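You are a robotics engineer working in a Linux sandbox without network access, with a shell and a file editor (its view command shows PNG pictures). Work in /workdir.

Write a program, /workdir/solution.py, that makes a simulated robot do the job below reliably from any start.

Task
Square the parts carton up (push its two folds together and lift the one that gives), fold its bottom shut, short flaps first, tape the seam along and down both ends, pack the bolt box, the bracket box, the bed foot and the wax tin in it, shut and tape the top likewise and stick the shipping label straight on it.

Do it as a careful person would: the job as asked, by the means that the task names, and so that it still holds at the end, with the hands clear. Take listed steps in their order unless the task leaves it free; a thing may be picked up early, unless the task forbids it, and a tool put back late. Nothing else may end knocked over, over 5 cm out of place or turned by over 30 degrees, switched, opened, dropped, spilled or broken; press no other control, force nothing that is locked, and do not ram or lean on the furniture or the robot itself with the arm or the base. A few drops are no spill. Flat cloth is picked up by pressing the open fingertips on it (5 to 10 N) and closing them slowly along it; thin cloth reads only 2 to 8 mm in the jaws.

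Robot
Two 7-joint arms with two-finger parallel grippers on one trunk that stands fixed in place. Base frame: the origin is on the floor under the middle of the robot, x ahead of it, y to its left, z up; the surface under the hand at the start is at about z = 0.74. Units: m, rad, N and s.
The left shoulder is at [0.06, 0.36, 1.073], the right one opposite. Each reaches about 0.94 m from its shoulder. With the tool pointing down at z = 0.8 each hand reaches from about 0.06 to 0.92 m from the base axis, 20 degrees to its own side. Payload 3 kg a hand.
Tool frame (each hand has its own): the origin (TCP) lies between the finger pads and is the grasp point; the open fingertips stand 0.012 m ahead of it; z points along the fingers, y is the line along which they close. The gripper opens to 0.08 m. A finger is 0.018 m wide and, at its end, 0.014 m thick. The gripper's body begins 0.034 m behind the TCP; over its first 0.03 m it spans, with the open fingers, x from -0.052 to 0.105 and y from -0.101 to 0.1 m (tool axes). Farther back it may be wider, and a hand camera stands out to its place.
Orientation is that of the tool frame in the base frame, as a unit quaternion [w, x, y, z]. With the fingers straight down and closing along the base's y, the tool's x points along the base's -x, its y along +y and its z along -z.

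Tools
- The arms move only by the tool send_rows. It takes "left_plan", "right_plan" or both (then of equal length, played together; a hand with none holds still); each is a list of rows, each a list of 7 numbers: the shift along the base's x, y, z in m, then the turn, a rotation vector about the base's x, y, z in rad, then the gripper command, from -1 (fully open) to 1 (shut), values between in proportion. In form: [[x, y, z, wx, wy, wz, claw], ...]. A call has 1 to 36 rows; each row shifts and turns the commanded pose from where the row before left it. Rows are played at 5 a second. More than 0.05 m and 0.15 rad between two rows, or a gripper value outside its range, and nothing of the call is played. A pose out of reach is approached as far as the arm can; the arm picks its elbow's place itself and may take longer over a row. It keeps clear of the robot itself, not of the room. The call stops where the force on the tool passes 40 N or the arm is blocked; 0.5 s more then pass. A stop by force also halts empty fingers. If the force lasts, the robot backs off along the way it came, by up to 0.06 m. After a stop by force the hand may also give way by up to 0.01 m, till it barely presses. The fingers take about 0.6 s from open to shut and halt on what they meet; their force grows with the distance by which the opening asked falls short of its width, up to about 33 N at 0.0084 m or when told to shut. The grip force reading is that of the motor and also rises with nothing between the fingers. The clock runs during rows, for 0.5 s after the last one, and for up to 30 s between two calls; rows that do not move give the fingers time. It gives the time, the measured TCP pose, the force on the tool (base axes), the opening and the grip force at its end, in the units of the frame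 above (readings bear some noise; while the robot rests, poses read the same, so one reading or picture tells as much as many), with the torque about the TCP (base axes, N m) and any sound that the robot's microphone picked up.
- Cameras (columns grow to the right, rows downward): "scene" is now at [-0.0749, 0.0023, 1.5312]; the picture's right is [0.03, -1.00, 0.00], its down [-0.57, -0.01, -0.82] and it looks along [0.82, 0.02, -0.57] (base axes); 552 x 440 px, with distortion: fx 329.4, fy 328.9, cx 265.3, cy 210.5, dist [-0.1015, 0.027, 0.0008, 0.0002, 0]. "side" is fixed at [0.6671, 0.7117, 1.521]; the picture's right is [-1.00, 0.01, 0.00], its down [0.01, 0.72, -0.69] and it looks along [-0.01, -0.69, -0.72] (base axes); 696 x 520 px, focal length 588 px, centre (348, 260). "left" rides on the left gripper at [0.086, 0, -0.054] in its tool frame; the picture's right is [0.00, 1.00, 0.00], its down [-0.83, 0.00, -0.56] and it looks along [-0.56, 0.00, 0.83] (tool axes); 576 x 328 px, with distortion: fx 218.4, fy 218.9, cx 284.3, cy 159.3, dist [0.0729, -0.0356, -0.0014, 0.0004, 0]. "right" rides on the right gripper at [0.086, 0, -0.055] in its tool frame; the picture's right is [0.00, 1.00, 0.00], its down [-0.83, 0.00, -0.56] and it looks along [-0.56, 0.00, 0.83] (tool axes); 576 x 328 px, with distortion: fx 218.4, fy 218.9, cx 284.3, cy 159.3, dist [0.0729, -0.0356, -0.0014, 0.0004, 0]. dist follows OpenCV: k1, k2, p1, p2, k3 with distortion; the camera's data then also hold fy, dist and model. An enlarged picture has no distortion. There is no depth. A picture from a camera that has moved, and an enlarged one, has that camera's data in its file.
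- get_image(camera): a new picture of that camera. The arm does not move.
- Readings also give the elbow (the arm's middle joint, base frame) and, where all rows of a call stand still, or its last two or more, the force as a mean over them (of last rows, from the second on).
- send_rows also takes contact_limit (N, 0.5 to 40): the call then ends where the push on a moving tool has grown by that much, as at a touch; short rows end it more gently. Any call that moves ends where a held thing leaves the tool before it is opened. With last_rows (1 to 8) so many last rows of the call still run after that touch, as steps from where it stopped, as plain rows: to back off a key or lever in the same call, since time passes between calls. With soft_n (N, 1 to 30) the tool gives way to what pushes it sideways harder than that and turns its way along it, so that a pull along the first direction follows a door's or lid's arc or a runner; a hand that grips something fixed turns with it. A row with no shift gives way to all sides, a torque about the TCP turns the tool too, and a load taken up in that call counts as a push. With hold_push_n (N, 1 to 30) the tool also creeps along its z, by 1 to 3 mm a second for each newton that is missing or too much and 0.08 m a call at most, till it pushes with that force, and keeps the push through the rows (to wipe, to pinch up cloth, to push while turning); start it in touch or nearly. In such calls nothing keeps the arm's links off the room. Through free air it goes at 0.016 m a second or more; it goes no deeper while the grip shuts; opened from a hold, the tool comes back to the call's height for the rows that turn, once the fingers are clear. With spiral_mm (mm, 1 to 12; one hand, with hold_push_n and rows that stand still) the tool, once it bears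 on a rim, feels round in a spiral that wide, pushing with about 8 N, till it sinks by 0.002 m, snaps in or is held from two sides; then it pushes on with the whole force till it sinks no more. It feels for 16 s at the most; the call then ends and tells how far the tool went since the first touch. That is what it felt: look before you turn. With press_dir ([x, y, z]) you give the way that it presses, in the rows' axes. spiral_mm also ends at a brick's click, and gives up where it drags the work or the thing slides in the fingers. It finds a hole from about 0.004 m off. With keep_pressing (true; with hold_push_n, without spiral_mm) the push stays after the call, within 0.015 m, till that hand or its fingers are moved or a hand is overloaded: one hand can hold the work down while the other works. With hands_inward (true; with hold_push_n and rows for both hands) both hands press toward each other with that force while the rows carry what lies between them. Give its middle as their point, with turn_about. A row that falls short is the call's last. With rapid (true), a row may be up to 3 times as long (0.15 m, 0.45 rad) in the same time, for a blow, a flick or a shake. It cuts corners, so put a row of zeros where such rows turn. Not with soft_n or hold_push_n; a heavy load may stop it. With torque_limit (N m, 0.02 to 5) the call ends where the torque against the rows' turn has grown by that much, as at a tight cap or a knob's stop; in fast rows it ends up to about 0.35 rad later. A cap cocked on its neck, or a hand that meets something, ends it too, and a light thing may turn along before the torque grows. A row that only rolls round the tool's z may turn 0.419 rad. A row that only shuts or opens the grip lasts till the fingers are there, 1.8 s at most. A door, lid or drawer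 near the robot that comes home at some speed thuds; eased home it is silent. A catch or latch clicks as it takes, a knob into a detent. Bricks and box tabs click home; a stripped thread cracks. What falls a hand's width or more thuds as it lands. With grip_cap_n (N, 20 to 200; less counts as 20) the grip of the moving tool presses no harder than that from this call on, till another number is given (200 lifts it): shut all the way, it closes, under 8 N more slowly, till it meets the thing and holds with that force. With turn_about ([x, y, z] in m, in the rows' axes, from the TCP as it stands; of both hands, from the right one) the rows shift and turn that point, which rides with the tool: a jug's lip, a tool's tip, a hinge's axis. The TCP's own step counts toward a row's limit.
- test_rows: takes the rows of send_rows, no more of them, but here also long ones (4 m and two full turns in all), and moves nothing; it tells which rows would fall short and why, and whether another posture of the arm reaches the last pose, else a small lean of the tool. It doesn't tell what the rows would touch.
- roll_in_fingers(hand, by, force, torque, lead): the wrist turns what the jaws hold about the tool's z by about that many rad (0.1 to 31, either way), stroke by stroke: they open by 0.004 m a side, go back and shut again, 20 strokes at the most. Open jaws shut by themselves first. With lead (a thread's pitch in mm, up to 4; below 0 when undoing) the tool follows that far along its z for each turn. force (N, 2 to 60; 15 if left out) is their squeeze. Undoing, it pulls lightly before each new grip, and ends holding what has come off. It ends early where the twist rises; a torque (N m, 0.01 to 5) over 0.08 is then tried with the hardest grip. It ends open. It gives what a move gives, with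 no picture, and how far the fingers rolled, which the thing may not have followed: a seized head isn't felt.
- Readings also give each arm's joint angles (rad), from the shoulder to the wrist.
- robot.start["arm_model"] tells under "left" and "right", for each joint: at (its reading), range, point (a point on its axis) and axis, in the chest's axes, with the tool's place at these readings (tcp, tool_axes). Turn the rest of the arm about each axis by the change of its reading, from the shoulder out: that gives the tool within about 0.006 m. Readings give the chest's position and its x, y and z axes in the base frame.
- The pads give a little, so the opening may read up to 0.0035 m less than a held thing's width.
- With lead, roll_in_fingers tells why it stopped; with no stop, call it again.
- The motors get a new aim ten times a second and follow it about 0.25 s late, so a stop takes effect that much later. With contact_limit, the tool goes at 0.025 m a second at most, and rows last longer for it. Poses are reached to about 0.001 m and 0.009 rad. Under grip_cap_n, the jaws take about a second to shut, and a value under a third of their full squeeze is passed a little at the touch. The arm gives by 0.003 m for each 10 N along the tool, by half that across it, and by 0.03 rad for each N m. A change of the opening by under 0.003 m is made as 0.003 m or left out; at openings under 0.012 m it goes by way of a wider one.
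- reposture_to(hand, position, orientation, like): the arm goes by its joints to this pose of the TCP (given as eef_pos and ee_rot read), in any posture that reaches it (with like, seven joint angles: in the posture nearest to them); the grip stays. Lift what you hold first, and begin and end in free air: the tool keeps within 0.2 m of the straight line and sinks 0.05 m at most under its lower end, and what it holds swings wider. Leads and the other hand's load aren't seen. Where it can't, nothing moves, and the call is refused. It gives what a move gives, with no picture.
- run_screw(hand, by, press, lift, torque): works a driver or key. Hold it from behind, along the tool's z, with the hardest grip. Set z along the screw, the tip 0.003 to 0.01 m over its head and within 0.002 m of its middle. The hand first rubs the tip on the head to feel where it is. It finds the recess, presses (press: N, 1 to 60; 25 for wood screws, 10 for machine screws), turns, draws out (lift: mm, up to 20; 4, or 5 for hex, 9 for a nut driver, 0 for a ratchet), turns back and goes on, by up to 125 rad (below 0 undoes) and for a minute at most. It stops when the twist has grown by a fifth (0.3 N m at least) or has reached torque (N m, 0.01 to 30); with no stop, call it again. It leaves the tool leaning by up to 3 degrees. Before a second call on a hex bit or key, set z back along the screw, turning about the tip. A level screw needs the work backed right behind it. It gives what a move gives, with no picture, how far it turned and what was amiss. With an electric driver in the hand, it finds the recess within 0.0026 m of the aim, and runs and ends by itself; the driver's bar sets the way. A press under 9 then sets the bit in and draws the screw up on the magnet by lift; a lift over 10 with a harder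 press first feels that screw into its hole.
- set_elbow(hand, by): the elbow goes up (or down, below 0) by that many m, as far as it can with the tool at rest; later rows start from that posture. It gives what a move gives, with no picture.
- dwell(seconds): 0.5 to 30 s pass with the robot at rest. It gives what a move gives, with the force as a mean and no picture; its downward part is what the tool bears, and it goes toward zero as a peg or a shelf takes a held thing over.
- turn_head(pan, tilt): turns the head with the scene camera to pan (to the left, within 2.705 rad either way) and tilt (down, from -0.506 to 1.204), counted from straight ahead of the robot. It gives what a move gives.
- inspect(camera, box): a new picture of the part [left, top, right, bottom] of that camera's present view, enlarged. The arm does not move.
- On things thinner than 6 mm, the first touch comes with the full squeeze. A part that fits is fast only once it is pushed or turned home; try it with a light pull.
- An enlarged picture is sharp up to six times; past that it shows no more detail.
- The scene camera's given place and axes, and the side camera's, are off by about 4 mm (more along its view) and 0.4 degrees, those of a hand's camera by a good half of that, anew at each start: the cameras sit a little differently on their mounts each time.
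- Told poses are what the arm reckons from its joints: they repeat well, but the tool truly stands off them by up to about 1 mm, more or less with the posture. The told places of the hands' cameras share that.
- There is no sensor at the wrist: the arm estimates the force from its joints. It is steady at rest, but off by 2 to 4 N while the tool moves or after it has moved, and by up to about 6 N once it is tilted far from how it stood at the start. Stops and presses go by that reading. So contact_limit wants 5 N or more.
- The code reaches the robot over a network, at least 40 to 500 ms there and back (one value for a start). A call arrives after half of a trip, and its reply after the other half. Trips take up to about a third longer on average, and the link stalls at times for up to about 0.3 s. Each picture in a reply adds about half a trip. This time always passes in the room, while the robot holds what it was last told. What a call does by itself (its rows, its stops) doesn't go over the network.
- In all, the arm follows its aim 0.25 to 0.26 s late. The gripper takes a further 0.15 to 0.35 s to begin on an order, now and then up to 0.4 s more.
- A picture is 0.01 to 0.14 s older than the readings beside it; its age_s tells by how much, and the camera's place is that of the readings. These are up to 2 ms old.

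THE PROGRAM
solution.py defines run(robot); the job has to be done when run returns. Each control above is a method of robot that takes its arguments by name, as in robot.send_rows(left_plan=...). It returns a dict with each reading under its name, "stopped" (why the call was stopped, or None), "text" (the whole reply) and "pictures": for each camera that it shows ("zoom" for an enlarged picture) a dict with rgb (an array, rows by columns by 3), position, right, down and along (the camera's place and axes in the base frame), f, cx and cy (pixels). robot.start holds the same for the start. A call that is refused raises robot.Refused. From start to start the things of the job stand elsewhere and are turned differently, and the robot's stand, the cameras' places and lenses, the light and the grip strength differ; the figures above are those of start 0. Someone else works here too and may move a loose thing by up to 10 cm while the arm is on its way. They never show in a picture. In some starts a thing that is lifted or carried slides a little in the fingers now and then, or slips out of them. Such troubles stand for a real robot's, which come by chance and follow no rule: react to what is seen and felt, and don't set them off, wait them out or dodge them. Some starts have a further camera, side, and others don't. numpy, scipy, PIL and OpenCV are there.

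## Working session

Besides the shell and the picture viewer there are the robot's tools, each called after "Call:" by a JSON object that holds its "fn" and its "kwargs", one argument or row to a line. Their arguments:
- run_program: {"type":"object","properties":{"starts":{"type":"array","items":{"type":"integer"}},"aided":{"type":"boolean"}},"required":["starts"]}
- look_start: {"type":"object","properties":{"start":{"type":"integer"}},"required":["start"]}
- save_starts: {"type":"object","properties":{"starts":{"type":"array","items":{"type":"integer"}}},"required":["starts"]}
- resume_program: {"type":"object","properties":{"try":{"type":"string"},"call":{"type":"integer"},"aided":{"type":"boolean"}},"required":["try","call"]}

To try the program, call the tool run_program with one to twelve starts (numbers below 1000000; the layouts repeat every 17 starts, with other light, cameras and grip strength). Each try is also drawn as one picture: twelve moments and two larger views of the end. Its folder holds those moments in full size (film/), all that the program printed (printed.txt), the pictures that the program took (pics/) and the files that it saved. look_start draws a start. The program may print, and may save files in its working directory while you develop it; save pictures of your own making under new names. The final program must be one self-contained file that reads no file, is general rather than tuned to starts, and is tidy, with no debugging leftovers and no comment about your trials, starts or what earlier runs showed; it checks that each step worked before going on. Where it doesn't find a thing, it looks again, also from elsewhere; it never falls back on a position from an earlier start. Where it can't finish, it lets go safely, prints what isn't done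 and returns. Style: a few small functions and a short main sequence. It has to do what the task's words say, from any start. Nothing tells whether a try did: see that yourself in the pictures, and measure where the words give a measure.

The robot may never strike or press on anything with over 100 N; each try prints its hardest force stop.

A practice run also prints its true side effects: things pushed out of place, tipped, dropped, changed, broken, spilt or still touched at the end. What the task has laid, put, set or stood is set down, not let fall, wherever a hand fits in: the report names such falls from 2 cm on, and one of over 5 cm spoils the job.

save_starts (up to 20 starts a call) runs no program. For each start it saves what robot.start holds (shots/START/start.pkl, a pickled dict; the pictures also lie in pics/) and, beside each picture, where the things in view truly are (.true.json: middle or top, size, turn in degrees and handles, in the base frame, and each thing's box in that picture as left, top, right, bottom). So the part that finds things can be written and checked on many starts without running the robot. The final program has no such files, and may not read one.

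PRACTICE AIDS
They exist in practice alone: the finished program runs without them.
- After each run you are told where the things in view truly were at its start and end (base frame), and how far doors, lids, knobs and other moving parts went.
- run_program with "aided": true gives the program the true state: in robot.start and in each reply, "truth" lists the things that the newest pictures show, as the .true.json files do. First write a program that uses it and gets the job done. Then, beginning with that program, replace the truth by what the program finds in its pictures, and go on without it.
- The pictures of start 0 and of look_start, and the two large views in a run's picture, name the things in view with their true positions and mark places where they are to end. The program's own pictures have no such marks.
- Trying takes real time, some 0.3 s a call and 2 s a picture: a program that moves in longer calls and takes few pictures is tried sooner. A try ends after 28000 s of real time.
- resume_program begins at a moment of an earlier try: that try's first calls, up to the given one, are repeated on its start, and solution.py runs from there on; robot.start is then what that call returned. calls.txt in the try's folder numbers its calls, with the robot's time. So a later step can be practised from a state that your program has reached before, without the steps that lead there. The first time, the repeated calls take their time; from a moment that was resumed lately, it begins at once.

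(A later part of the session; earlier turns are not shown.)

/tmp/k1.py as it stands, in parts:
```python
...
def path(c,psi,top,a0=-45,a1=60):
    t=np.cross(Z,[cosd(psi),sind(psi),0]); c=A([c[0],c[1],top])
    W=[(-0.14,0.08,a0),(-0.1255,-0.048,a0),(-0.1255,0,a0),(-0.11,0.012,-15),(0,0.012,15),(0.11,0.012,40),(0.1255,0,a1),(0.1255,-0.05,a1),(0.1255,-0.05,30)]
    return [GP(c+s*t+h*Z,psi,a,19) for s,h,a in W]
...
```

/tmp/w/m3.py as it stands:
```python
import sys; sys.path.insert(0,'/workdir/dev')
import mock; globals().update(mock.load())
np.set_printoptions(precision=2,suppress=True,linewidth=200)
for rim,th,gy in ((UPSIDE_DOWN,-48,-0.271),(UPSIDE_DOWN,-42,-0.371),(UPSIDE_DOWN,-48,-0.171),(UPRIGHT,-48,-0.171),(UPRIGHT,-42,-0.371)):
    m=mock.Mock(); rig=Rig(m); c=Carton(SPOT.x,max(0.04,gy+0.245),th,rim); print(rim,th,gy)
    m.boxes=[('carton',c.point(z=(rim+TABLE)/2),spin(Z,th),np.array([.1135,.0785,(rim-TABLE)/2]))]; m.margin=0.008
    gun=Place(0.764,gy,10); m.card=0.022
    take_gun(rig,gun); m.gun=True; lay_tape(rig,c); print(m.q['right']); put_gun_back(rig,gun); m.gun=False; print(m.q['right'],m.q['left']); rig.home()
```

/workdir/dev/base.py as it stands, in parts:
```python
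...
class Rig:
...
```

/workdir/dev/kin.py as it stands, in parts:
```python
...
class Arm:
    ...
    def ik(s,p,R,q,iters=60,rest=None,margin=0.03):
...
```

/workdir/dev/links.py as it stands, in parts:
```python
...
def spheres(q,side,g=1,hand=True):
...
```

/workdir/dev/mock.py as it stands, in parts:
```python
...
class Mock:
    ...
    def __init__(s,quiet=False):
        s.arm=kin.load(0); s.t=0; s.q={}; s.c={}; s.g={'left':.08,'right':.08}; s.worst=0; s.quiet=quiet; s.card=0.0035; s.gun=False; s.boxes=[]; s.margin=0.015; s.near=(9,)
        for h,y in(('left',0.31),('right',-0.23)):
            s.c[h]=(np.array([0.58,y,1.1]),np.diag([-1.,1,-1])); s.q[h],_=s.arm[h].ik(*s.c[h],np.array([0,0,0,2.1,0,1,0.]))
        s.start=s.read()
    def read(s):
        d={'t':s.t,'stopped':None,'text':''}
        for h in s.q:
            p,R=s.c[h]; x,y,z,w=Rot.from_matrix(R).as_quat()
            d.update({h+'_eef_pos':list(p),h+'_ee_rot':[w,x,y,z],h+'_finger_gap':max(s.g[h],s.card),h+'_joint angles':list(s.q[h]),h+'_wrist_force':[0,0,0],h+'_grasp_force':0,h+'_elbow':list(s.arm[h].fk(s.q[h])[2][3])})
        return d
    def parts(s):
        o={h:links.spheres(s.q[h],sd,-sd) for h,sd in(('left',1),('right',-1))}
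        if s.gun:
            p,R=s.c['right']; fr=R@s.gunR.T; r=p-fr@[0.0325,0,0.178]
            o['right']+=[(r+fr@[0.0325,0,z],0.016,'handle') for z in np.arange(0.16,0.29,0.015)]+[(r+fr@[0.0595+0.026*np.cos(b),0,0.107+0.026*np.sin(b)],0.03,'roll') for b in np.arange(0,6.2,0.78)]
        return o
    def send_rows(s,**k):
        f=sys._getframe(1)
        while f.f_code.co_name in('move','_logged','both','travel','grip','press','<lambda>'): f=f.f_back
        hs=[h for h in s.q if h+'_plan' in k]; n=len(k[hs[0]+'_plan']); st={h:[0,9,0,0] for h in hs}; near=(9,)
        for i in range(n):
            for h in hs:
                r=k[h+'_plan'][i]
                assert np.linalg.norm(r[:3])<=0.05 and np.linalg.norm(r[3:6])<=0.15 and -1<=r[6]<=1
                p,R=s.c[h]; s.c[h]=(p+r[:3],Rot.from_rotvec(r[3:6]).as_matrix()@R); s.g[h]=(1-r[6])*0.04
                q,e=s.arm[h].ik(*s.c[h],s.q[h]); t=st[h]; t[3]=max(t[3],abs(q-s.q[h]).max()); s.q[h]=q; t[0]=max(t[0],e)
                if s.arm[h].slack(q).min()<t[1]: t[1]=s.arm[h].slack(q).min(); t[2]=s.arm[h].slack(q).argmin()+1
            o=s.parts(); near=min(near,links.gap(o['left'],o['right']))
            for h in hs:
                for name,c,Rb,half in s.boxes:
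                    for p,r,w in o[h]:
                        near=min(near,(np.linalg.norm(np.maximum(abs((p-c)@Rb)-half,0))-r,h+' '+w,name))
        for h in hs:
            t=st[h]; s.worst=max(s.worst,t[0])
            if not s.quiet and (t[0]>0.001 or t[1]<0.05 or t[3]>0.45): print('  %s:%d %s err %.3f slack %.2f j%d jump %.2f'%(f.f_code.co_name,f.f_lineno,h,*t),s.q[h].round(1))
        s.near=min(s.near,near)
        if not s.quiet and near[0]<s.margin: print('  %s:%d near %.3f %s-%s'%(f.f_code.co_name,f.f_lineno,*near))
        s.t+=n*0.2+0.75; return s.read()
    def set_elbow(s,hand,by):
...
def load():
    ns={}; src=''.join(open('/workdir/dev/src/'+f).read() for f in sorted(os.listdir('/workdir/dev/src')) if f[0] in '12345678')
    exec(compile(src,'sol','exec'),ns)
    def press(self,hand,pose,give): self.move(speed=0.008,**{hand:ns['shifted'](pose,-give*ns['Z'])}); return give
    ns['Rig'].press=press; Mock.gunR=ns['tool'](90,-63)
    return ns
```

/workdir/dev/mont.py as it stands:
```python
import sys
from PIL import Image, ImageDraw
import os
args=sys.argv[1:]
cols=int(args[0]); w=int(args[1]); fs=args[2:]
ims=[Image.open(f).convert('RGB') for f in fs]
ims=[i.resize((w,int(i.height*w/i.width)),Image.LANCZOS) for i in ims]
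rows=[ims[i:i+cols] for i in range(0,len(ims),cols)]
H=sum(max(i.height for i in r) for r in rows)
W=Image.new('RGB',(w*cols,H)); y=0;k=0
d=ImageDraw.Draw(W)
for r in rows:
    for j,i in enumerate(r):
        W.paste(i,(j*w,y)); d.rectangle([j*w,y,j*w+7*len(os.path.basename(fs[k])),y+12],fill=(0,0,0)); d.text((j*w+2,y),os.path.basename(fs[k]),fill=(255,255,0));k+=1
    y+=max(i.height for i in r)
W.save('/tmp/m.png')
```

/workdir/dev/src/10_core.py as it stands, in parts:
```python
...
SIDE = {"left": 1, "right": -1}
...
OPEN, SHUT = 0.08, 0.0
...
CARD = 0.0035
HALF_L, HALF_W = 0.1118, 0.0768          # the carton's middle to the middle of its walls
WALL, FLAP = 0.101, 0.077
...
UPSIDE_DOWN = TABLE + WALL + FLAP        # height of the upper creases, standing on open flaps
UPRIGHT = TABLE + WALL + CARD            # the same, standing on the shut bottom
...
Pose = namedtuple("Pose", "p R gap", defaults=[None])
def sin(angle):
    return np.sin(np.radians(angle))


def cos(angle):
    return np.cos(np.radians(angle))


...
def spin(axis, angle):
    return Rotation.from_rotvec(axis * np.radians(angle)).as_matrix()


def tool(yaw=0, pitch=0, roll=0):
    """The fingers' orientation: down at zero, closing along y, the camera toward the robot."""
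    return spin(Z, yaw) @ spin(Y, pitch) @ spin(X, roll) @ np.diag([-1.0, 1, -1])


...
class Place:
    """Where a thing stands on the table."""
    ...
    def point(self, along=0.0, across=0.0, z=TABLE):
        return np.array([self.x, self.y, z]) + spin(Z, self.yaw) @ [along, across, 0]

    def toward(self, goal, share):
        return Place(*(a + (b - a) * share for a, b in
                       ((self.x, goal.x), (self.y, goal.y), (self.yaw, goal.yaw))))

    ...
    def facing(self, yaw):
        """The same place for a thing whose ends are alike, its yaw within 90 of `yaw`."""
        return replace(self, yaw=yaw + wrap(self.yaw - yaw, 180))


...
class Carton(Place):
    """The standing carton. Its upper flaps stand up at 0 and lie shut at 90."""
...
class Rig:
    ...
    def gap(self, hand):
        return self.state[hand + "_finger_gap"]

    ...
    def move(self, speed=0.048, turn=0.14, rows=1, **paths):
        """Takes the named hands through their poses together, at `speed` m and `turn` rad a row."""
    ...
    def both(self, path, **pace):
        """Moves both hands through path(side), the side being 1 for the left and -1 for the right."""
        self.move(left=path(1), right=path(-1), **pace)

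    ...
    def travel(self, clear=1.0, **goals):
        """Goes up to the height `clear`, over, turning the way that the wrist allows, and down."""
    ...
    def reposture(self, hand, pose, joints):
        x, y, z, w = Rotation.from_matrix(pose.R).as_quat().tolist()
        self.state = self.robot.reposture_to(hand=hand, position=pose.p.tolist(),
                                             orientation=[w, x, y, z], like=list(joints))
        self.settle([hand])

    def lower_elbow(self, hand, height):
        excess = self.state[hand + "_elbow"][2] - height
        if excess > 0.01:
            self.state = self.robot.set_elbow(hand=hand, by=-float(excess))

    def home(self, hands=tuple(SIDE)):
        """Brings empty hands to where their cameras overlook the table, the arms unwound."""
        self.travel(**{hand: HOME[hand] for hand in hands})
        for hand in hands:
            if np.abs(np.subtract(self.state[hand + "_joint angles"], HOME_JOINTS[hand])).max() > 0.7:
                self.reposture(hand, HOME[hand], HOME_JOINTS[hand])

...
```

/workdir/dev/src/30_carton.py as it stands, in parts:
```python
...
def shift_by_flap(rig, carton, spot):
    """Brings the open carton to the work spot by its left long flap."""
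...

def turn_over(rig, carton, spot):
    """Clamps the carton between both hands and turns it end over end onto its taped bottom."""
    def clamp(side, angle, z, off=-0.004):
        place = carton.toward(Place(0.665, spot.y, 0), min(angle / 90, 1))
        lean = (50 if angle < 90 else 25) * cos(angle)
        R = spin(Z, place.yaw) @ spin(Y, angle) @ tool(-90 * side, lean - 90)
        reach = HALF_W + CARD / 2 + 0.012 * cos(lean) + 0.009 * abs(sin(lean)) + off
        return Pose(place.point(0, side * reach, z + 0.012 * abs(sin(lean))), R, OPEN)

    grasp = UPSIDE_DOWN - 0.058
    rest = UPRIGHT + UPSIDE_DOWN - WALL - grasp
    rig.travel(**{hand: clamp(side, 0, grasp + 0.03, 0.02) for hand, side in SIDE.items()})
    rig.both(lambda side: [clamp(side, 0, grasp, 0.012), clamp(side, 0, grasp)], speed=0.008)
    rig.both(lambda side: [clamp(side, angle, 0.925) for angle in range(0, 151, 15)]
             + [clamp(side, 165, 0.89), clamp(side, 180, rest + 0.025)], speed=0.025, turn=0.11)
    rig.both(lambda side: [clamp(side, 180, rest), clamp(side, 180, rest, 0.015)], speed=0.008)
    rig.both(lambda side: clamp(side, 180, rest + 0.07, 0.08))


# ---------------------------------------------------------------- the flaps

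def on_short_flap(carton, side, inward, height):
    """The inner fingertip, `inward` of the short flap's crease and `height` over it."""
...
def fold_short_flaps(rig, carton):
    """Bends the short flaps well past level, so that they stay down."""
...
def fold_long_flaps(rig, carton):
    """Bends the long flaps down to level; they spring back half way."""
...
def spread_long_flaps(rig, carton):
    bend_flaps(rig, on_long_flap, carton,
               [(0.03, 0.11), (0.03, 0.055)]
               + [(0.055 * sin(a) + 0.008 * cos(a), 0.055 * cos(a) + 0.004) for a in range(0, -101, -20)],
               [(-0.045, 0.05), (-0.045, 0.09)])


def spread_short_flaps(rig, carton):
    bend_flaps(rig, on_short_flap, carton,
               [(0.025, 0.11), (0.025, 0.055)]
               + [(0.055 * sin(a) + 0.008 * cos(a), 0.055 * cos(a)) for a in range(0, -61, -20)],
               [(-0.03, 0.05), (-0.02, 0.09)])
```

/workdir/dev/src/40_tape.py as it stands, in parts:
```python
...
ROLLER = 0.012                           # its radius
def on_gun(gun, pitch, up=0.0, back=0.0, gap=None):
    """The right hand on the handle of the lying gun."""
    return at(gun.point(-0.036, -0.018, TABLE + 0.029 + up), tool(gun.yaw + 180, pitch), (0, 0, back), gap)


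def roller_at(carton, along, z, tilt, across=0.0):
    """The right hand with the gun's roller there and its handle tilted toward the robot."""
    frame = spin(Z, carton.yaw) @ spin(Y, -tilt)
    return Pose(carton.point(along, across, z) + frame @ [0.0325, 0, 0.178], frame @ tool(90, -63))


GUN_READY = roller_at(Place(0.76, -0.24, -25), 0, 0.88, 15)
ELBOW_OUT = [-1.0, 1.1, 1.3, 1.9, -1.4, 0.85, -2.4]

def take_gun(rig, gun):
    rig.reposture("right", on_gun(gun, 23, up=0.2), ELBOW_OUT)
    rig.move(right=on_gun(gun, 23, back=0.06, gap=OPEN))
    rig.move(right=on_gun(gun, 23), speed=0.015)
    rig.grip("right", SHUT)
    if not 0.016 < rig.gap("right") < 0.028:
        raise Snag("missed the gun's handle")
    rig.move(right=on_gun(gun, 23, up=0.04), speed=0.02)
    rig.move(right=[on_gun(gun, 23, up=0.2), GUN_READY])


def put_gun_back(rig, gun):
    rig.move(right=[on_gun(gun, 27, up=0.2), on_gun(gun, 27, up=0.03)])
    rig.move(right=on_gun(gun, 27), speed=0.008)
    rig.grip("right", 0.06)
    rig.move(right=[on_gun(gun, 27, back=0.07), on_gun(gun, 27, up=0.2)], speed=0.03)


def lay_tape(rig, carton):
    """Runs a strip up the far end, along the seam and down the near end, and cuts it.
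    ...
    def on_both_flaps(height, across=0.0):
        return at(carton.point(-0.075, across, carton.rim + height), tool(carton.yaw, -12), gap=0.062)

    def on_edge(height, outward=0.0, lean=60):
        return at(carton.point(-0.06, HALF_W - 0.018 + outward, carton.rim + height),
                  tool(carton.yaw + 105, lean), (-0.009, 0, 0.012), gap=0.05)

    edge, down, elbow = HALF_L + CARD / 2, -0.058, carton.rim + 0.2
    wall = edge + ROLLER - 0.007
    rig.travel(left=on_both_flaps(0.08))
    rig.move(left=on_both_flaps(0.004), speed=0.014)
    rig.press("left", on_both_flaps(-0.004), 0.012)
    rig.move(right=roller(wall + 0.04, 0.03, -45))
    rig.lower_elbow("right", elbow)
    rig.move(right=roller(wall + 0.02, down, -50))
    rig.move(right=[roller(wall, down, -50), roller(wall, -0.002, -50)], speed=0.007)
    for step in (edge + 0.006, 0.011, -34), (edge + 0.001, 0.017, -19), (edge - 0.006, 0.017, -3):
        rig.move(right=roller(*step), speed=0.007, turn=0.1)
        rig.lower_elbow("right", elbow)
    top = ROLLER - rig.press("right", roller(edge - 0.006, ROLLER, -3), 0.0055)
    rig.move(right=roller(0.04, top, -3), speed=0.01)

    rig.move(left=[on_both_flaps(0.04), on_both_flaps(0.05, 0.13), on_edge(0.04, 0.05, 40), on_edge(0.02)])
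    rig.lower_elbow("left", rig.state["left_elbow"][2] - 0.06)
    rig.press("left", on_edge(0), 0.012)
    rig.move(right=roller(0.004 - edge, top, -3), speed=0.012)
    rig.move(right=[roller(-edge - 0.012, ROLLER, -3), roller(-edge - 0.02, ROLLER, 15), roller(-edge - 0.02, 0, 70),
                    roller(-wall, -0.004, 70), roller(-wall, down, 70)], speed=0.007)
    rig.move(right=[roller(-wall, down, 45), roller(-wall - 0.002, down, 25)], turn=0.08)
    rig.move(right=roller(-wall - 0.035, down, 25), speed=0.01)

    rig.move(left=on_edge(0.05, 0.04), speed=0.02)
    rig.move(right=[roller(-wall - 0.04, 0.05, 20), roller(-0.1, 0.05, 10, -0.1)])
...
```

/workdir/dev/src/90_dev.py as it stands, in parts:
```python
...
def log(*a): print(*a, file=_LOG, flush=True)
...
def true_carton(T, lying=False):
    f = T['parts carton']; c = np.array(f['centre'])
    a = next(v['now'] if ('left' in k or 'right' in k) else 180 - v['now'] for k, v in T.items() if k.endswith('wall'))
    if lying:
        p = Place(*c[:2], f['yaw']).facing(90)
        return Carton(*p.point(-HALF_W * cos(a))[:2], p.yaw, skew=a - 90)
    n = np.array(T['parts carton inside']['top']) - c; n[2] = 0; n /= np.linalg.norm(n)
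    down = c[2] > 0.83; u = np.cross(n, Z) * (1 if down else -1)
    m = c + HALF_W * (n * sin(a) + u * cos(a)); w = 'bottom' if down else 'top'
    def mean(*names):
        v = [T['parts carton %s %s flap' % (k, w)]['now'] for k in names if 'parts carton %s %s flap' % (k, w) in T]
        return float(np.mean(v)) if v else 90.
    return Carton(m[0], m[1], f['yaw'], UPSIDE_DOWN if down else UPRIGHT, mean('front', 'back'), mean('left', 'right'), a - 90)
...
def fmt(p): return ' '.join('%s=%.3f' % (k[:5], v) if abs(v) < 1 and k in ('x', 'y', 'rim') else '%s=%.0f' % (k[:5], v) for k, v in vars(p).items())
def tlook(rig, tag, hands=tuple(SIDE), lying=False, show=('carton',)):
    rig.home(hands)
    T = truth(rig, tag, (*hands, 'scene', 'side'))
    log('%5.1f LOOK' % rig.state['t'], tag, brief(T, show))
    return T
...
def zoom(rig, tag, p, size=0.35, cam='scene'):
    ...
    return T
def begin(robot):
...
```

```bash
cd /workdir/dev; python3 - <<'E'
p='src/40_tape.py'; s=open(p).read()
s=s.replace("ELBOW_OUT = [-1.0, 1.1, 1.3, 1.9, -1.4, 0.85, -2.4]",'''ELBOW_OUT = {"left": [-0.85, 0.6, 1.4, 2.0, -0.7, 0.95, 0.0],
             "right": [-1.0, 1.1, 1.3, 1.9, -1.4, 0.85, -2.4]}''')
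s=s.replace('on_gun(gun, 23, up=0.2), ELBOW_OUT)','on_gun(gun, 23, up=0.2), ELBOW_OUT["right"])')
s=s.replace('''    rig.travel(left=on_both_flaps(0.08))
''','''    rig.reposture("left", on_both_flaps(0.15), ELBOW_OUT["left"])
    rig.move(left=on_both_flaps(0.07))
''')
s=s.replace('''rig.lower_elbow("left", rig.state["left_elbow"][2] - 0.06)''','''rig.lower_elbow("left", carton.rim + 0.25)''')
open(p,'w').write(s)
E
cat > /tmp/w/m5.py <<'E'
import sys; sys.path.insert(0,'/workdir/dev')
import mock,links; globals().update(mock.load())
arm=mock.kin.load(0)['right']; carton=Carton(0.676,0.044,-48,UPSIDE_DOWN); edge=HALF_L+CARD/2
ql=[0.691,1.122,-1.019,1.281,1.597,2.091,0.71]; qr=[-0.564,1.323,1.6,1.894,-2.173,0.677,1.075]
P=roller_at(carton,-edge-0.006,carton.rim+ROLLER,-3); q,e=arm.ik(P.p,P.R,qr)
print(links.gap(links.spheres(ql,1,-1),links.spheres(q,-1,1)))
E
python3 /tmp/w/m5.py; sed -i 's/m.margin=0.008/m.margin=0.008; m.margin2=0.05/' /tmp/w/m3.py
python3 - <<'E'
p='/workdir/dev/mock.py'; s=open(p).read()
s=s.replace("s.margin=0.015;","s.margin=0.015; s.margin2=0.04;")
s=s.replace("o=s.parts(); near=min(near,links.gap(o['left'],o['right']))","o=s.parts(); near2=min(near2,links.gap(o['left'],o['right']))")
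s=s.replace("near=(9,)\n        for i","near=(9,); near2=(9,)\n        for i")
s=s.replace("        s.t+=n*0.2+0.75","        if not s.quiet and near2[0]<s.margin2: print('  %s:%d arms %.3f %s-%s'%(f.f_code.co_name,f.f_lineno,*near2))\n        s.t+=n*0.2+0.75")
open(p,'w').write(s)
E
python3 /tmp/w/m3.py | grep -v "slack 0.0"
```

```text
(np.float64(0.010275966779337953), 'fore', 'hand')
0.9179999999999999 -48 -0.271
  repost right 0.000
  repost left 0.000
  lay_tape:475 arms 0.023 cam-roll
  lay_tape:476 arms 0.023 cam-roll
  lay_tape:476 arms 0.039 hand-roll
  lay_tape:478 arms 0.033 cam-roll
  lay_tape:479 arms 0.036 hand-roll
  lay_tape:481 arms 0.046 hand-roll
[-1.14  1.67  1.64  1.92 -1.27  0.59 -0.7 ]
[-1.12  1.34  1.55  1.94 -1.67  1.1  -2.42] [-0.55  1.18  1.1   1.2   0.02  1.53  1.31]
  repost left 0.000
  repost right 0.000
0.9179999999999999 -42 -0.371
  repost right 0.000
  repost left 0.000
  lay_tape:475 arms 0.023 cam-roll
  lay_tape:476 arms 0.023 cam-roll
  lay_tape:476 arms 0.039 hand-roll
  lay_tape:478 arms 0.033 cam-roll
  lay_tape:479 arms 0.036 hand-roll
  lay_tape:481 arms 0.046 hand-roll
[-1.14  1.66  1.63  1.92 -1.26  0.58 -0.71]
[-1.29  1.4   1.58  1.94 -1.65  1.1  -2.6 ] [-0.7   1.17  1.2   1.42 -0.02  1.35  1.38]
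  repost left 0.000
  repost right 0.000
0.9179999999999999 -48 -0.171
  repost right 0.000
  repost left 0.000
  lay_tape:475 arms 0.023 cam-roll
  lay_tape:476 arms 0.023 cam-roll
  lay_tape:476 arms 0.039 hand-roll
  lay_tape:478 arms 0.033 cam-roll
  lay_tape:479 arms 0.036 hand-roll
  lay_tape:481 arms 0.046 hand-roll
[-1.14  1.68  1.64  1.92 -1.28  0.6  -0.7 ]
[-0.91  1.28  1.52  1.88 -1.67  1.11 -2.27] [-0.6   1.18  1.11  1.2   0.01  1.57  1.29]
  repost left 0.000
  repost right 0.000
0.8444999999999999 -48 -0.171
  repost right 0.000
  repost left 0.000
  lay_tape:475 arms 0.023 cam-roll
  lay_tape:476 arms 0.023 cam-roll
  lay_tape:476 arms 0.039 hand-roll
  lay_tape:478 arms 0.033 cam-roll
  lay_tape:479 arms 0.036 hand-roll
  lay_tape:481 arms 0.046 hand-roll
[-1.14  1.64  1.62  1.92 -1.24  0.57 -0.71]
[-0.91  1.26  1.5   1.88 -1.65  1.09 -2.26] [-0.64  1.41  1.25  1.19 -0.25  1.53  1.33]
  repost left 0.000
  repost right 0.000
0.8444999999999999 -42 -0.371
  repost right 0.000
  repost left 0.000
  lay_tape:475 arms 0.023 cam-roll
  lay_tape:476 arms 0.023 cam-roll
  lay_tape:476 arms 0.039 hand-roll
  lay_tape:478 arms 0.033 cam-roll
  lay_tape:479 arms 0.036 hand-roll
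  lay_tape:481 arms 0.046 hand-roll
[-1.14  1.53  1.57  1.94 -1.11  0.48 -0.77]
[-1.29  1.32  1.53  1.94 -1.58  1.03 -2.6 ] [-0.72  1.41  1.28  1.41 -0.27  1.31  1.43]
  repost left 0.000
  repost right 0.000
```

```bash
cd /workdir/dev; sed -n 68,75p /workdir/runs/039_start14/calls.txt; cat > t4.py <<'E'
def main(robot):
    rig = begin(robot)
    carton = Carton(0.676, 0.044, -48, UPSIDE_DOWN); gun = Place(0.764, -0.271, 10)
    lay_tape(rig, carton)
    put_gun_back(rig, gun)
    T = tlook(rig, 'taped', show=('carton', 'gun', 'tape'))
    zoom(rig, 'a', carton.point(0, 0, 0.88), 0.35, 'side'); zoom(rig, 'b', carton.point(0, 0, 0.88), 0.35, 'scene')
E
./mk t4.py
```

```text
68 132.5 s reposture_to
69 134.2 s send_rows
70 136.0 s send_rows
71 138.3 s send_rows
72 139.7 s send_rows
73 144.8 s send_rows
74 147.7 s send_rows
75 149.8 s send_rows
```

Call:
{"fn": "resume_program", "kwargs": {
  "try": "039_start14",
  "call": 73,
  "aided": true
}}

```text
start 14: the program ran to its end; ended at 153 s after 4 calls; force stops 1, the hardest at 44 N; side effects: pk carton back bottom is still touched; pk carton front bottom is still touched; pk gun is still touched; picture: runs/041_start14/film.png
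truly, at the start (base frame, m): parts carton middle [0.715, 0.095, 0.742], turned -90.0 degrees; bolt box middle [0.91, 0.174, 0.756], turned -165.0 degrees; parts carton inside top [0.67, 0.095, 0.818], turned -90.0 degrees; bracket box middle [0.879, -0.418, 0.757], turned 89.0 degrees; bed foot middle [0.792, 0.47, 0.758], turned 39.0 degrees; wax tin middle [0.799, -0.483, 0.752], turned 31.0 degrees; shipping label middle [0.856, 0.33, 0.815], turned -90.0 degrees; parts carton right bottom flap middle [0.63, -0.09, 0.744], turned to -0.0 degrees (shut 90.0, open 0.0); parts carton back bottom flap middle [0.626, -0.055, 0.751], turned to 0.0 degrees (shut 90.0, open 0.0); parts carton right wall middle [0.715, -0.09, 0.744], turned to 2.0 degrees (shut 90.0, open 0.0); parts carton back wall middle [0.715, -0.055, 0.751], turned to 178.0 degrees (shut 90.0, open 0.0); parts carton left bottom flap middle [0.63, 0.13, 0.748], turned to 0.0 degrees (shut 90.0, open 0.0); red tape gun middle [0.764, -0.271, 0.769], turned 10.0 degrees; parts carton front bottom flap middle [0.626, 0.095, 0.742], turned to 0.0 degrees (shut 90.0, open 0.0); parts carton left wall middle [0.715, 0.13, 0.748], turned to 2.0 degrees (shut 90.0, open 0.0); parts carton back top flap middle [0.804, -0.055, 0.751], turned to 0.0 degrees (shut 90.0, open 0.0)
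truly, at the end (base frame, m): parts carton middle [0.618, -0.005, 0.866], turned -48.0 degrees; bolt box middle [0.91, 0.174, 0.756], turned -165.0 degrees; parts carton inside top [0.675, 0.047, 0.911], turned -48.0 degrees; bracket box middle [0.879, -0.418, 0.757], turned 89.0 degrees; bed foot middle [0.792, 0.47, 0.758], turned 39.0 degrees; wax tin middle [0.799, -0.483, 0.752], turned 31.0 degrees; shipping label middle [0.856, 0.33, 0.815], turned -90.0 degrees; parts carton left bottom flap middle [0.627, 0.098, 0.912], turned to 91.9 degrees (shut 90.0, open 0.0); red tape gun middle [0.77, -0.245, 1.03], turned -27.0 degrees; parts carton left wall middle [0.602, 0.128, 0.866], turned to 87.5 degrees (shut 90.0, open 0.0); parts carton front bottom flap middle [0.646, 0.021, 0.919], turned to 87.2 degrees (shut 90.0, open 0.0); parts carton back bottom flap middle [0.708, 0.068, 0.919], turned to 87.4 degrees (shut 90.0, open 0.0); parts carton back wall middle [0.736, 0.093, 0.866], turned to 92.5 degrees (shut 90.0, open 0.0); parts carton right bottom flap middle [0.728, -0.01, 0.909], turned to 96.9 degrees (shut 90.0, open 0.0); parts carton left top flap middle [0.602, 0.128, 0.781], turned to 0.0 degrees (shut 90.0, open 0.0); parts carton front top flap middle [0.618, -0.004, 0.778], turned to 1.0 degrees (shut 90.0, open 0.0)
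truly, parts that move: parts carton right bottom flap turns from 90 (shut) to 0 (open) degrees: -0 at the start, -0 to 96.9 on the way, 96.9 at the end; parts carton back bottom flap turns from 90 (shut) to 0 (open) degrees: 0 at the start, 0 to 87.5 on the way, 87.4 at the end; parts carton right wall turns from 90 (shut) to 0 (open) degrees: 2 at the start, 2 to 87.4 on the way, 87.4 at the end; parts carton back wall turns from 90 (shut) to 0 (open) degrees: 178 at the start, 92.5 to 178 on the way, 92.5 at the end; parts carton left bottom flap turns from 90 (shut) to 0 (open) degrees: 0 at the start, 0 to 91.9 on the way, 91.9 at the end; parts carton front bottom flap turns from 90 (shut) to 0 (open) degrees: 0 at the start, 0 to 87.2 on the way, 87.2 at the end; parts carton left wall turns from 90 (shut) to 0 (open) degrees: 2 at the start, 2 to 87.5 on the way, 87.5 at the end; parts carton back top flap turns from 90 (shut) to 0 (open) degrees: 0 at the start, 0 to 0 on the way, 0 at the end
```

```bash
cd /workdir/dev; ./lg 400; python3 mont.py 2 700 $(ls -d /workdir/runs/*/|tail -1)Z*.jpg
```

```text
08:05:10
 repost left [0.2 -0.1 -0.1 2.1 -0. 1.1 0.1] 3.6s
151.5 lay_tape l F1,1,9 e-0,-1,4 g61.0
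 SNAG press 210 stopped in row 3 (left hand): the force on the tool passed its limit at 44 N (the readings are from after the stop); the commanded pose is now the measured one
153.2 lay_tape/pr l F-2,-1,6 e0,0,0 g61.1
EXC Snag('stopped in row 3 (left hand): the force on the tool passed its limit at 44 N (the readings are from after the stop); the commanded pose is now the measured one') [('main', 599), ('lay_tape', 461), ('press', 210), ('_logged', 496), ('move', 160)]Traceback (most recent call last):
  File "/workdir/dev/mont.py", line 6, in <module>
    ims=[Image.open(f).convert('RGB') for f in fs]
         ~~~~~~~~~~^^^
    fp = builtins.open(filename, "rb")
FileNotFoundError: [Errno 2] No such file or directory: '/workdir/runs/041_start14/Z*.jpg'
```

```bash
cd /workdir/dev; python3 - <<'E'
p='src/40_tape.py'; s=open(p).read()
s=s.replace('''rig.move(left=on_both_flaps(0.004), speed=0.014)
    rig.press("left", on_both_flaps(-0.004), 0.012)''','''rig.move(left=on_both_flaps(0.008), speed=0.014)
    rig.press("left", on_both_flaps(0.006), 0.011)''')
s=s.replace('rig.press("left", on_edge(0), 0.012)','rig.press("left", on_edge(0.003), 0.011)')
open(p,'w').write(s)
E
./mk t4.py
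```

```text
(no output)
```

Call:
{"fn": "resume_program", "kwargs": {
  "try": "039_start14",
  "call": 73,
  "aided": true
}}

```text
start 14: the program ran to its end; ended at 245 s after 44 calls; force stops 0; side effects: none; picture: runs/042_start14/film.png
truly, at the start (base frame, m): parts carton middle [0.715, 0.095, 0.742], turned -90.0 degrees; bolt box middle [0.91, 0.174, 0.756], turned -165.0 degrees; parts carton inside top [0.67, 0.095, 0.818], turned -90.0 degrees; bracket box middle [0.879, -0.418, 0.757], turned 89.0 degrees; bed foot middle [0.792, 0.47, 0.758], turned 39.0 degrees; wax tin middle [0.799, -0.483, 0.752], turned 31.0 degrees; shipping label middle [0.856, 0.33, 0.815], turned -90.0 degrees; parts carton right bottom flap middle [0.63, -0.09, 0.744], turned to -0.0 degrees (shut 90.0, open 0.0); parts carton back bottom flap middle [0.626, -0.055, 0.751], turned to 0.0 degrees (shut 90.0, open 0.0); parts carton right wall middle [0.715, -0.09, 0.744], turned to 2.0 degrees (shut 90.0, open 0.0); parts carton back wall middle [0.715, -0.055, 0.751], turned to 178.0 degrees (shut 90.0, open 0.0); parts carton left bottom flap middle [0.63, 0.13, 0.748], turned to 0.0 degrees (shut 90.0, open 0.0); red tape gun middle [0.764, -0.271, 0.769], turned 10.0 degrees; parts carton front bottom flap middle [0.626, 0.095, 0.742], turned to 0.0 degrees (shut 90.0, open 0.0); parts carton left wall middle [0.715, 0.13, 0.748], turned to 2.0 degrees (shut 90.0, open 0.0); parts carton back top flap middle [0.804, -0.055, 0.751], turned to 0.0 degrees (shut 90.0, open 0.0)
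truly, at the end (base frame, m): parts carton middle [0.62, 0.001, 0.866], turned -49.0 degrees; bolt box middle [0.91, 0.174, 0.756], turned -165.0 degrees; parts carton inside top [0.678, 0.052, 0.911], turned -49.0 degrees; bracket box middle [0.879, -0.418, 0.757], turned 89.0 degrees; bed foot middle [0.792, 0.47, 0.758], turned 39.0 degrees; wax tin middle [0.799, -0.483, 0.752], turned 31.0 degrees; shipping label middle [0.856, 0.33, 0.815], turned -90.0 degrees; parts carton left bottom flap middle [0.63, 0.104, 0.912], turned to 91.8 degrees (shut 90.0, open 0.0); parts carton left wall middle [0.606, 0.133, 0.866], turned to 87.4 degrees (shut 90.0, open 0.0); parts carton front bottom flap middle [0.649, 0.026, 0.917], turned to 90.3 degrees (shut 90.0, open 0.0); parts carton back bottom flap middle [0.711, 0.072, 0.917], turned to 90.5 degrees (shut 90.0, open 0.0); parts carton right bottom flap middle [0.73, -0.005, 0.909], turned to 96.9 degrees (shut 90.0, open 0.0); parts carton right wall middle [0.754, -0.034, 0.866], turned to 87.4 degrees (shut 90.0, open 0.0); parts carton back wall middle [0.74, 0.098, 0.866], turned to 92.6 degrees (shut 90.0, open 0.0); parts carton left top flap middle [0.606, 0.133, 0.782], turned to 0.0 degrees (shut 90.0, open 0.0); red tape gun middle [0.764, -0.269, 0.769], turned 10.0 degrees
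truly, parts that move: parts carton right bottom flap turns from 90 (shut) to 0 (open) degrees: -0 at the start, -0 to 96.9 on the way, 96.9 at the end; parts carton back bottom flap turns from 90 (shut) to 0 (open) degrees: 0 at the start, 0 to 90.5 on the way, 90.5 at the end; parts carton right wall turns from 90 (shut) to 0 (open) degrees: 2 at the start, 2 to 87.4 on the way, 87.4 at the end; parts carton back wall turns from 90 (shut) to 0 (open) degrees: 178 at the start, 92.6 to 178 on the way, 92.6 at the end; parts carton left bottom flap turns from 90 (shut) to 0 (open) degrees: 0 at the start, 0 to 91.9 on the way, 91.8 at the end; parts carton front bottom flap turns from 90 (shut) to 0 (open) degrees: 0 at the start, 0 to 90.4 on the way, 90.3 at the end; parts carton left wall turns from 90 (shut) to 0 (open) degrees: 2 at the start, 2 to 87.4 on the way, 87.4 at the end; parts carton back top flap turns from 90 (shut) to 0 (open) degrees: 0 at the start, 0 to 1.6 on the way, 1.6 at the end
```

```bash
cd /workdir/dev; ./lg 400; python3 mont.py 2 700 $(ls -d /workdir/runs/*/|tail -1)Z*.jpg 2>/dev/null
```

```text
08:11:23
 repost left [0.2 -0.1 -0.1 2.1 -0. 1.1 0.1] 3.6s
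151.4 lay_tape l F0,0,7 e-0,-1,3 g61.1
152.6 lay_tape/pr l F0,1,15 e-0,-1,7 g60.2
153.7 lay_tape/pr l F-3,1,24 e-0,-1,11 g60.2
160.8 lay_tape r F5,-6,-2 e1,-1,1 g22.7
163.5 lay_tape r F1,-2,-2 e-1,3,1 g22.1
167.7 lay_tape r F1,-2,-3 e-1,3,1 g22.1
174.6 lay_tape/pr r F3,-3,9 e-1,2,6 g22.1
176.9 lay_tape r F3,-3,10 e-2,2,6 g22.1
185.4 lay_tape/pr l F-2,-1,19 e1,-1,8 g50.6
186.4 lay_tape/pr l F-4,-1,27 e1,-1,11 g50.6
189.9 lay_tape r F1,0,4 e-3,3,3 g22.1
201.4 lay_tape r F-1,3,-3 e-4,4,1 g22.1
204.5 lay_tape r F-5,7,7 e-7,6,6 g23.5
209.9 lay_tape r F2,-1,-4 e-2,3,1 g22.1
214.5 lay_tape r F2,-3,-3 e-1,3,1 g22.1
224.4 put_gun_back/gr r F3,0,3 e-2,2,1 g60.0
 repost left [-1.6 0.5 1.8 2.1 -0.5 1.3 0.5] 4.0s
 repost right [-1.3 0.6 1.8 2. -0.6 1.3 0.7] 3.7s
240.6 LOOK taped :0.620,0.001,0.866 y-49 t90 bB=90 bW=93 fB=90 lB=92 lT=0 lW=87 rB=97 rW=87 red tape gun:0.764,-0.269,0.769 y10 t0
```

View /tmp/m.png

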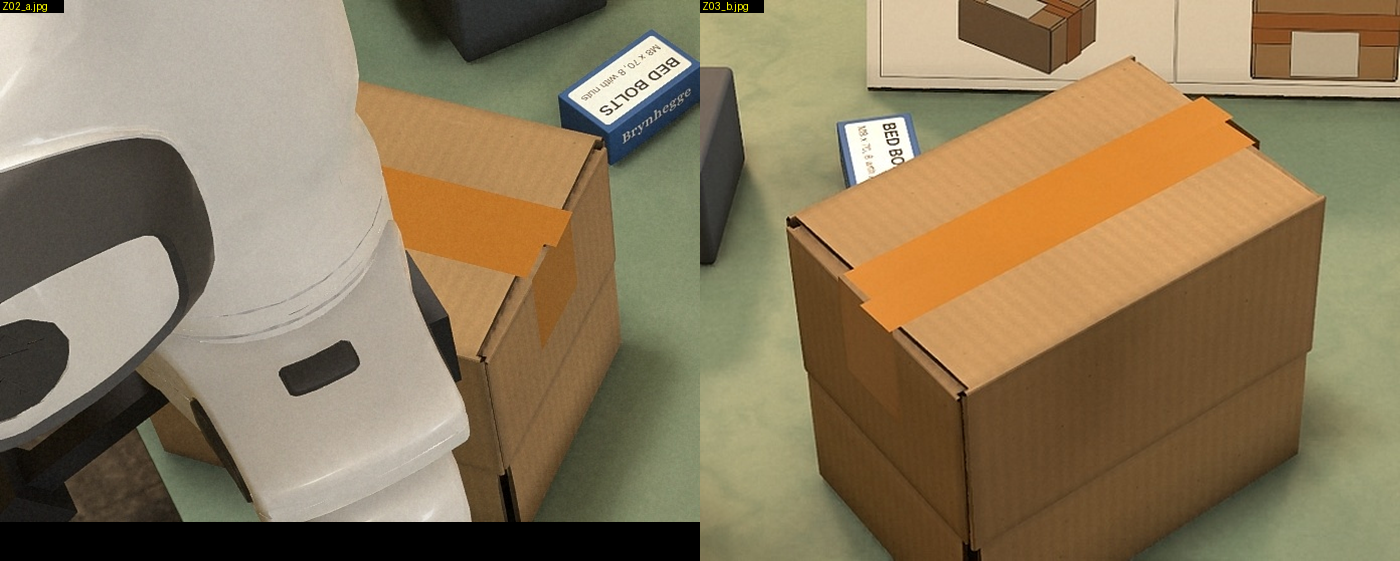

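```bash
cd /workdir/dev; cat > /tmp/w/m6.py <<'E'
import sys; sys.path.insert(0,'/workdir/dev')
import mock; globals().update(mock.load())
np.set_printoptions(precision=2,suppress=True,linewidth=200)
for x,y,th in ((0.678,0.052,-49),(0.678,0.085,-49),(0.68,0.04,-42)):
    m=mock.Mock(); rig=Rig(m); c=Carton(x,y,th,UPSIDE_DOWN); print(x,y,th)
    turn_over(rig,c,Place(0.675,y,-45)); print(m.q); rig.home()
E
python3 /tmp/w/m6.py; grep -n "def turn_over" -A22 base.py e*.py | head -60
```

```text
0.678 0.052 -49
  turn_over:330 left err 0.028 slack 0.44 j2 jump 0.44 [-0.   1.3  0.6  0.6 -0.   1.7 -2.1]
  turn_over:331 left err 0.018 slack 0.35 j2 jump 0.09 [ 0.   1.4  0.6  0.5  0.   1.8 -2.1]
  turn_over:332 left err 0.030 slack 0.25 j2 jump 0.27 [-0.9  1.   1.2  2.1  1.   0.5  0.1]
{'left': array([-0.73,  0.81,  0.79,  1.91,  0.79,  0.89,  0.89]), 'right': array([-0.58,  0.86,  0.85,  1.9 ,  0.86,  0.73,  0.91])}
  repost left 0.000
  repost right 0.000
0.678 0.085 -49
  turn_over:330 left err 0.022 slack 0.50 j2 jump 0.37 [-0.1  1.2  0.6  0.7  0.   1.7 -2.2]
  turn_over:331 left err 0.012 slack 0.36 j2 jump 0.19 [-0.1  1.3  0.6  0.6  0.   1.7 -2.2]
  turn_over:332 left err 0.026 slack 0.27 j2 jump 0.23 [-0.9  0.9  1.1  2.1  1.   0.6  0.1]
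{'left': array([-0.76,  0.8 ,  0.76,  1.9 ,  0.77,  0.95,  0.88]), 'right': array([-0.61,  0.97,  0.97,  1.9 ,  0.72,  0.61,  1.01])}
  repost left 0.000
  repost right 0.000
0.68 0.04 -42
  turn_over:330 left err 0.003 slack 0.40 j4 jump 0.46 [-0.1  1.2  0.6  0.7  0.1  1.6 -2.1]
  turn_over:332 left err 0.015 slack 0.27 j2 jump 0.23 [-0.8  0.9  1.1  2.   1.1  0.5  0.2]
{'left': array([-0.69,  0.8 ,  0.77,  1.91,  0.82,  0.89,  0.87]), 'right': array([-0.18,  0.66,  0.35,  1.87,  1.22,  1.  ,  0.76])}
  repost left 0.000
```

```bash
cd /workdir/dev; python3 - <<'E'
p='src/30_carton.py'; s=open(p).read()
a=s.index("def turn_over"); b=s.index("# ---------------------------------------------------------------- the flaps")
s=s[:a]+'''def turn_over(rig, carton, spot):
    """Clamps the carton between both hands and turns it end over end onto its taped bottom."""
    def clamp(side, z, share=0.0, angle=0, off=-0.004):
        place = carton.toward(Place(0.665, spot.y, 0), share)
        frame = spin(Z, place.yaw) @ spin(Y, angle)
        lean = (50 if angle < 90 else 25) * cos(angle)
        reach = HALF_W + CARD / 2 + 0.012 * cos(lean) + 0.009 * abs(sin(lean)) + off
        return Pose(place.point(z=z + 0.012 * abs(sin(lean))) + frame @ [-0.04, side * reach, 0],
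                    frame @ tool(-90 * side, lean - 90), OPEN)

    grasp = UPSIDE_DOWN - 0.058
    rest = UPRIGHT + UPSIDE_DOWN - WALL - grasp
    rig.travel(0.96, **{hand: clamp(side, grasp + 0.03, off=0.016) for hand, side in SIDE.items()})
    rig.both(lambda side: [clamp(side, grasp, off=0.012), clamp(side, grasp)], speed=0.008)
    rig.both(lambda side: [clamp(side, grasp + 0.02, share) for share in (0, 0.25, 0.5, 0.75, 1)]
             + [clamp(side, 0.925, 1, angle) for angle in range(0, 151, 15)]
             + [clamp(side, 0.89, 1, 165), clamp(side, rest + 0.025, 1, 180)], speed=0.025, turn=0.11)
    rig.both(lambda side: [clamp(side, rest, 1, 180), clamp(side, rest, 1, 180, 0.015)], speed=0.008)
    rig.both(lambda side: clamp(side, rest + 0.1, 1, 180, 0.06))


'''+s[b:]
open(p,'w').write(s)
E
python3 /tmp/w/m6.py; grep -n "^[0-9]* " /workdir/runs/042_start14/calls.txt | tail -14
```

```text
0.678 0.052 -49
{'left': array([-0.14,  0.66,  0.16,  1.73,  1.18,  1.2 ,  0.82]), 'right': array([-0.59,  0.97,  0.96,  1.77,  0.64,  0.7 ,  1.12])}
  repost right 0.000
0.678 0.085 -49
{'left': array([-0.16,  0.66,  0.11,  1.72,  1.16,  1.26,  0.81]), 'right': array([-0.55,  1.02,  0.99,  1.75,  0.59,  0.64,  1.17])}
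  repost right 0.000
0.68 0.04 -42
{'left': array([-0.13,  0.66,  0.16,  1.74,  1.19,  1.19,  0.83]), 'right': array([-0.4 ,  0.79,  0.67,  1.74,  0.95,  0.86,  0.96])}
104:104 222.1 s send_rows
105:105 224.4 s send_rows
106:106 226.8 s send_rows
107:107 232.9 s send_rows
108:108 236.9 s reposture_to
109:109 240.6 s reposture_to
110:110 241.0 s get_image
111:111 241.5 s get_image
112:112 242.1 s get_image
113:113 242.6 s get_image
114:114 243.1 s get_image
115:115 243.6 s inspect
116:116 244.2 s get_image
117:117 244.7 s inspect
```

```bash
cd /workdir/dev; cat > t4.py <<'E'
def main(robot):
    rig = begin(robot); spot = Place(0.675, 0.04, -45)
    T = tlook(rig, 'taped'); c = true_carton(T).facing(-45); log(fmt(c))
    turn_over(rig, c, spot)
    T = tlook(rig, 'flipped'); c = true_carton(T).facing(-45); log(fmt(c))
    shift_by_flap(rig, c, spot)
    T = tlook(rig, 'shifted'); c = true_carton(T).facing(-45); log(fmt(c))
    spread_long_flaps(rig, c)
    T = tlook(rig, 'slong'); c = true_carton(T).facing(-45); log(fmt(c))
    spread_short_flaps(rig, c)
    T = tlook(rig, 'sshort'); c = true_carton(T).facing(-45); log(fmt(c))
E
./mk t4.py; cat > /tmp/w/m7.py <<'E'
import sys; sys.path.insert(0,'/workdir/dev')
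import mock; globals().update(mock.load())
np.set_printoptions(precision=2,suppress=True,linewidth=200)
for x,y,th in ((0.675,0.04,-45),(0.675,0.075,-45)):
    m=mock.Mock(); rig=Rig(m); m.margin2=0.02; c=Carton(x,y,th,UPRIGHT); print(x,y,th)
    shift_by_flap(rig,Carton(0.665,y,0),c); rig.home(); spread_long_flaps(rig,c); rig.home(); spread_short_flaps(rig,c); rig.home()
    c.long_flaps=-50; c.short_flaps=-25
    fold_short_flaps(rig,c); rig.home(); fold_long_flaps(rig,c); rig.home()
E
python3 /tmp/w/m7.py
```

```text
0.675 0.04 -45
  bend_flaps:359 arms 0.012 hand-hand
  bend_flaps:359 arms 0.017 box-box
0.675 0.075 -45
  bend_flaps:358 right err 0.003 slack 0.41 j4 jump 0.51 [ 0.4  1.1  0.1  0.6 -0.1  1.4 -0.6]
  bend_flaps:359 arms 0.012 hand-hand
  home:201 right err 0.000 slack 0.52 j4 jump 0.45 [ 0.4 -0.1 -0.2  2.1 -0.   1.1  0.3]
  bend_flaps:359 arms 0.017 box-box
```

Call:
{"fn": "resume_program", "kwargs": {
  "try": "042_start14",
  "call": 109,
  "aided": true
}}

```text
start 14: the program ran to its end; ended at 277 s after 17 calls; force stops 0; side effects: none; picture: runs/043_start14/film.png
truly, at the start (base frame, m): parts carton middle [0.715, 0.095, 0.742], turned -90.0 degrees; bolt box middle [0.91, 0.174, 0.756], turned -165.0 degrees; parts carton inside top [0.67, 0.095, 0.818], turned -90.0 degrees; bracket box middle [0.879, -0.418, 0.757], turned 89.0 degrees; bed foot middle [0.792, 0.47, 0.758], turned 39.0 degrees; wax tin middle [0.799, -0.483, 0.752], turned 31.0 degrees; shipping label middle [0.856, 0.33, 0.815], turned -90.0 degrees; parts carton right bottom flap middle [0.63, -0.09, 0.744], turned to -0.0 degrees (shut 90.0, open 0.0); parts carton back bottom flap middle [0.626, -0.055, 0.751], turned to 0.0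 degrees (shut 90.0, open 0.0); parts carton right wall middle [0.715, -0.09, 0.744], turned to 2.0 degrees (shut 90.0, open 0.0); parts carton back wall middle [0.715, -0.055, 0.751], turned to 178.0 degrees (shut 90.0, open 0.0); parts carton left bottom flap middle [0.63, 0.13, 0.748], turned to 0.0 degrees (shut 90.0, open 0.0); red tape gun middle [0.764, -0.271, 0.769], turned 10.0 degrees; parts carton front bottom flap middle [0.626, 0.095, 0.742], turned to 0.0 degrees (shut 90.0, open 0.0); parts carton left wall middle [0.715, 0.13, 0.748], turned to 2.0 degrees (shut 90.0, open 0.0); parts carton back top flap middle [0.804, -0.055, 0.751], turned to 0.0 degrees (shut 90.0, open 0.0)
truly, at the end (base frame, m): parts carton middle [0.667, -0.037, 0.792], turned -180.0 degrees; bolt box middle [0.91, 0.174, 0.756], turned -165.0 degrees; bracket box middle [0.879, -0.418, 0.757], turned 89.0 degrees; bed foot middle [0.792, 0.47, 0.758], turned 39.0 degrees; wax tin middle [0.799, -0.483, 0.752], turned 31.0 degrees; shipping label middle [0.856, 0.33, 0.815], turned -90.0 degrees; parts carton back top flap middle [0.66, 0.115, 0.881], turned to 1.3 degrees (shut 90.0, open 0.0); parts carton front top flap middle [0.667, -0.037, 0.881], turned to -0.3 degrees (shut 90.0, open 0.0); parts carton right top flap middle [0.552, 0.039, 0.877], turned to -0.0 degrees (shut 90.0, open 0.0); parts carton back wall middle [0.66, 0.116, 0.792], turned to 92.6 degrees (shut 90.0, open 0.0); red tape gun middle [0.764, -0.269, 0.769], turned 10.0 degrees; parts carton left top flap middle [0.776, 0.04, 0.877], turned to 0.0 degrees (shut 90.0, open 0.0); parts carton right wall middle [0.552, 0.039, 0.792], turned to 87.4 degrees (shut 90.0, open 0.0); parts carton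 back bottom flap middle [0.661, 0.078, 0.742], turned to 90.4 degrees (shut 90.0, open 0.0); parts carton right bottom flap middle [0.59, 0.041, 0.748], turned to 93.3 degrees (shut 90.0, open 0.0); label feeder middle [0.886, 0.33, 0.777], turned -90.0 degrees
truly, parts that move: parts carton right bottom flap turns from 90 (shut) to 0 (open) degrees: -0 at the start, -0 to 96.9 on the way, 93.3 at the end; parts carton back bottom flap turns from 90 (shut) to 0 (open) degrees: 0 at the start, 0 to 90.5 on the way, 90.4 at the end; parts carton right wall turns from 90 (shut) to 0 (open) degrees: 2 at the start, 2 to 87.4 on the way, 87.4 at the end; parts carton back wall turns from 90 (shut) to 0 (open) degrees: 178 at the start, 92.6 to 178 on the way, 92.6 at the end; parts carton left bottom flap turns from 90 (shut) to 0 (open) degrees: 0 at the start, 0 to 91.9 on the way, 90.7 at the end; parts carton front bottom flap turns from 90 (shut) to 0 (open) degrees: 0 at the start, 0 to 90.4 on the way, 90.3 at the end; parts carton left wall turns from 90 (shut) to 0 (open) degrees: 2 at the start, 2 to 87.4 on the way, 87.4 at the end; parts carton back top flap turns from 90 (shut) to 0 (open) degrees: 0 at the start, 0 to 1.6 on the way, 1.3 at the end
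```

```bash
cd /workdir/dev; ./lg 300
```

```text
08:21:34
242.3 LOOK taped :0.620,0.001,0.866 y-49 t90 bB=90 bW=93 fB=90 lB=92 lT=0 lW=87 rB=97 rW=87
x=0.680 y=0.049 yaw=-49 rim=0.918 long_=90 short=94 skew=-3
251.7 turn_over/bo l F7,4,-3 e3,5,1 g79.5 r F-7,-9,1 e-3,-1,-0 g80.0
263.3 turn_over/bo l F0,4,-3 e1,5,-0 g79.8 r F0,-8,1 e1,-4,-0 g80.0
 repost right [-0.8 -0.1 1. 2.1 0.1 1.1 0.2] 2.5s
274.7 LOOK flipped :0.667,-0.037,0.792 y-180 t90 bB=90 bT=1 bW=93 fB=90 fT=-0 lT=0 rB=93 rT=-0 rW=87
EXC KeyError('parts carton inside') [('main', 602), ('true_carton', 552)]
```

```bash
cd /workdir/dev; python3 - <<'E'
p='src/90_dev.py'; s=open(p).read()
s=s.replace("""    n = np.array(T['parts carton inside']['top']) - c; n[2] = 0; n /= np.linalg.norm(n)
""","""    n = spin(Z, f['yaw']) @ Y
    n = n * np.sign(n @ (np.mean([v.get('centre', v.get('top')) for k, v in T.items() if k.startswith('parts carton ') and 'front' not in k], 0) - c))
""")
s=s.replace("""    a = next(v['now'] if ('left' in k or 'right' in k) else 180 - v['now'] for k, v in T.items() if k.endswith('wall'))""",
"""    a = next((v['now'] if ('left' in k or 'right' in k) else 180 - v['now'] for k, v in T.items() if k.endswith('wall')), 88)""")
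open(p,'w').write(s)
E
sed -i '/taped/d; /turn_over/d' t4.py; ./mk t4.py; tail -8 /workdir/runs/043_start14/calls.txt
```

```text
119 265.7 s send_rows
120 267.9 s send_rows
121 272.2 s send_rows
122 274.7 s reposture_to
123 275.1 s get_image
124 275.6 s get_image
125 276.2 s get_image
126 276.7 s get_image
```

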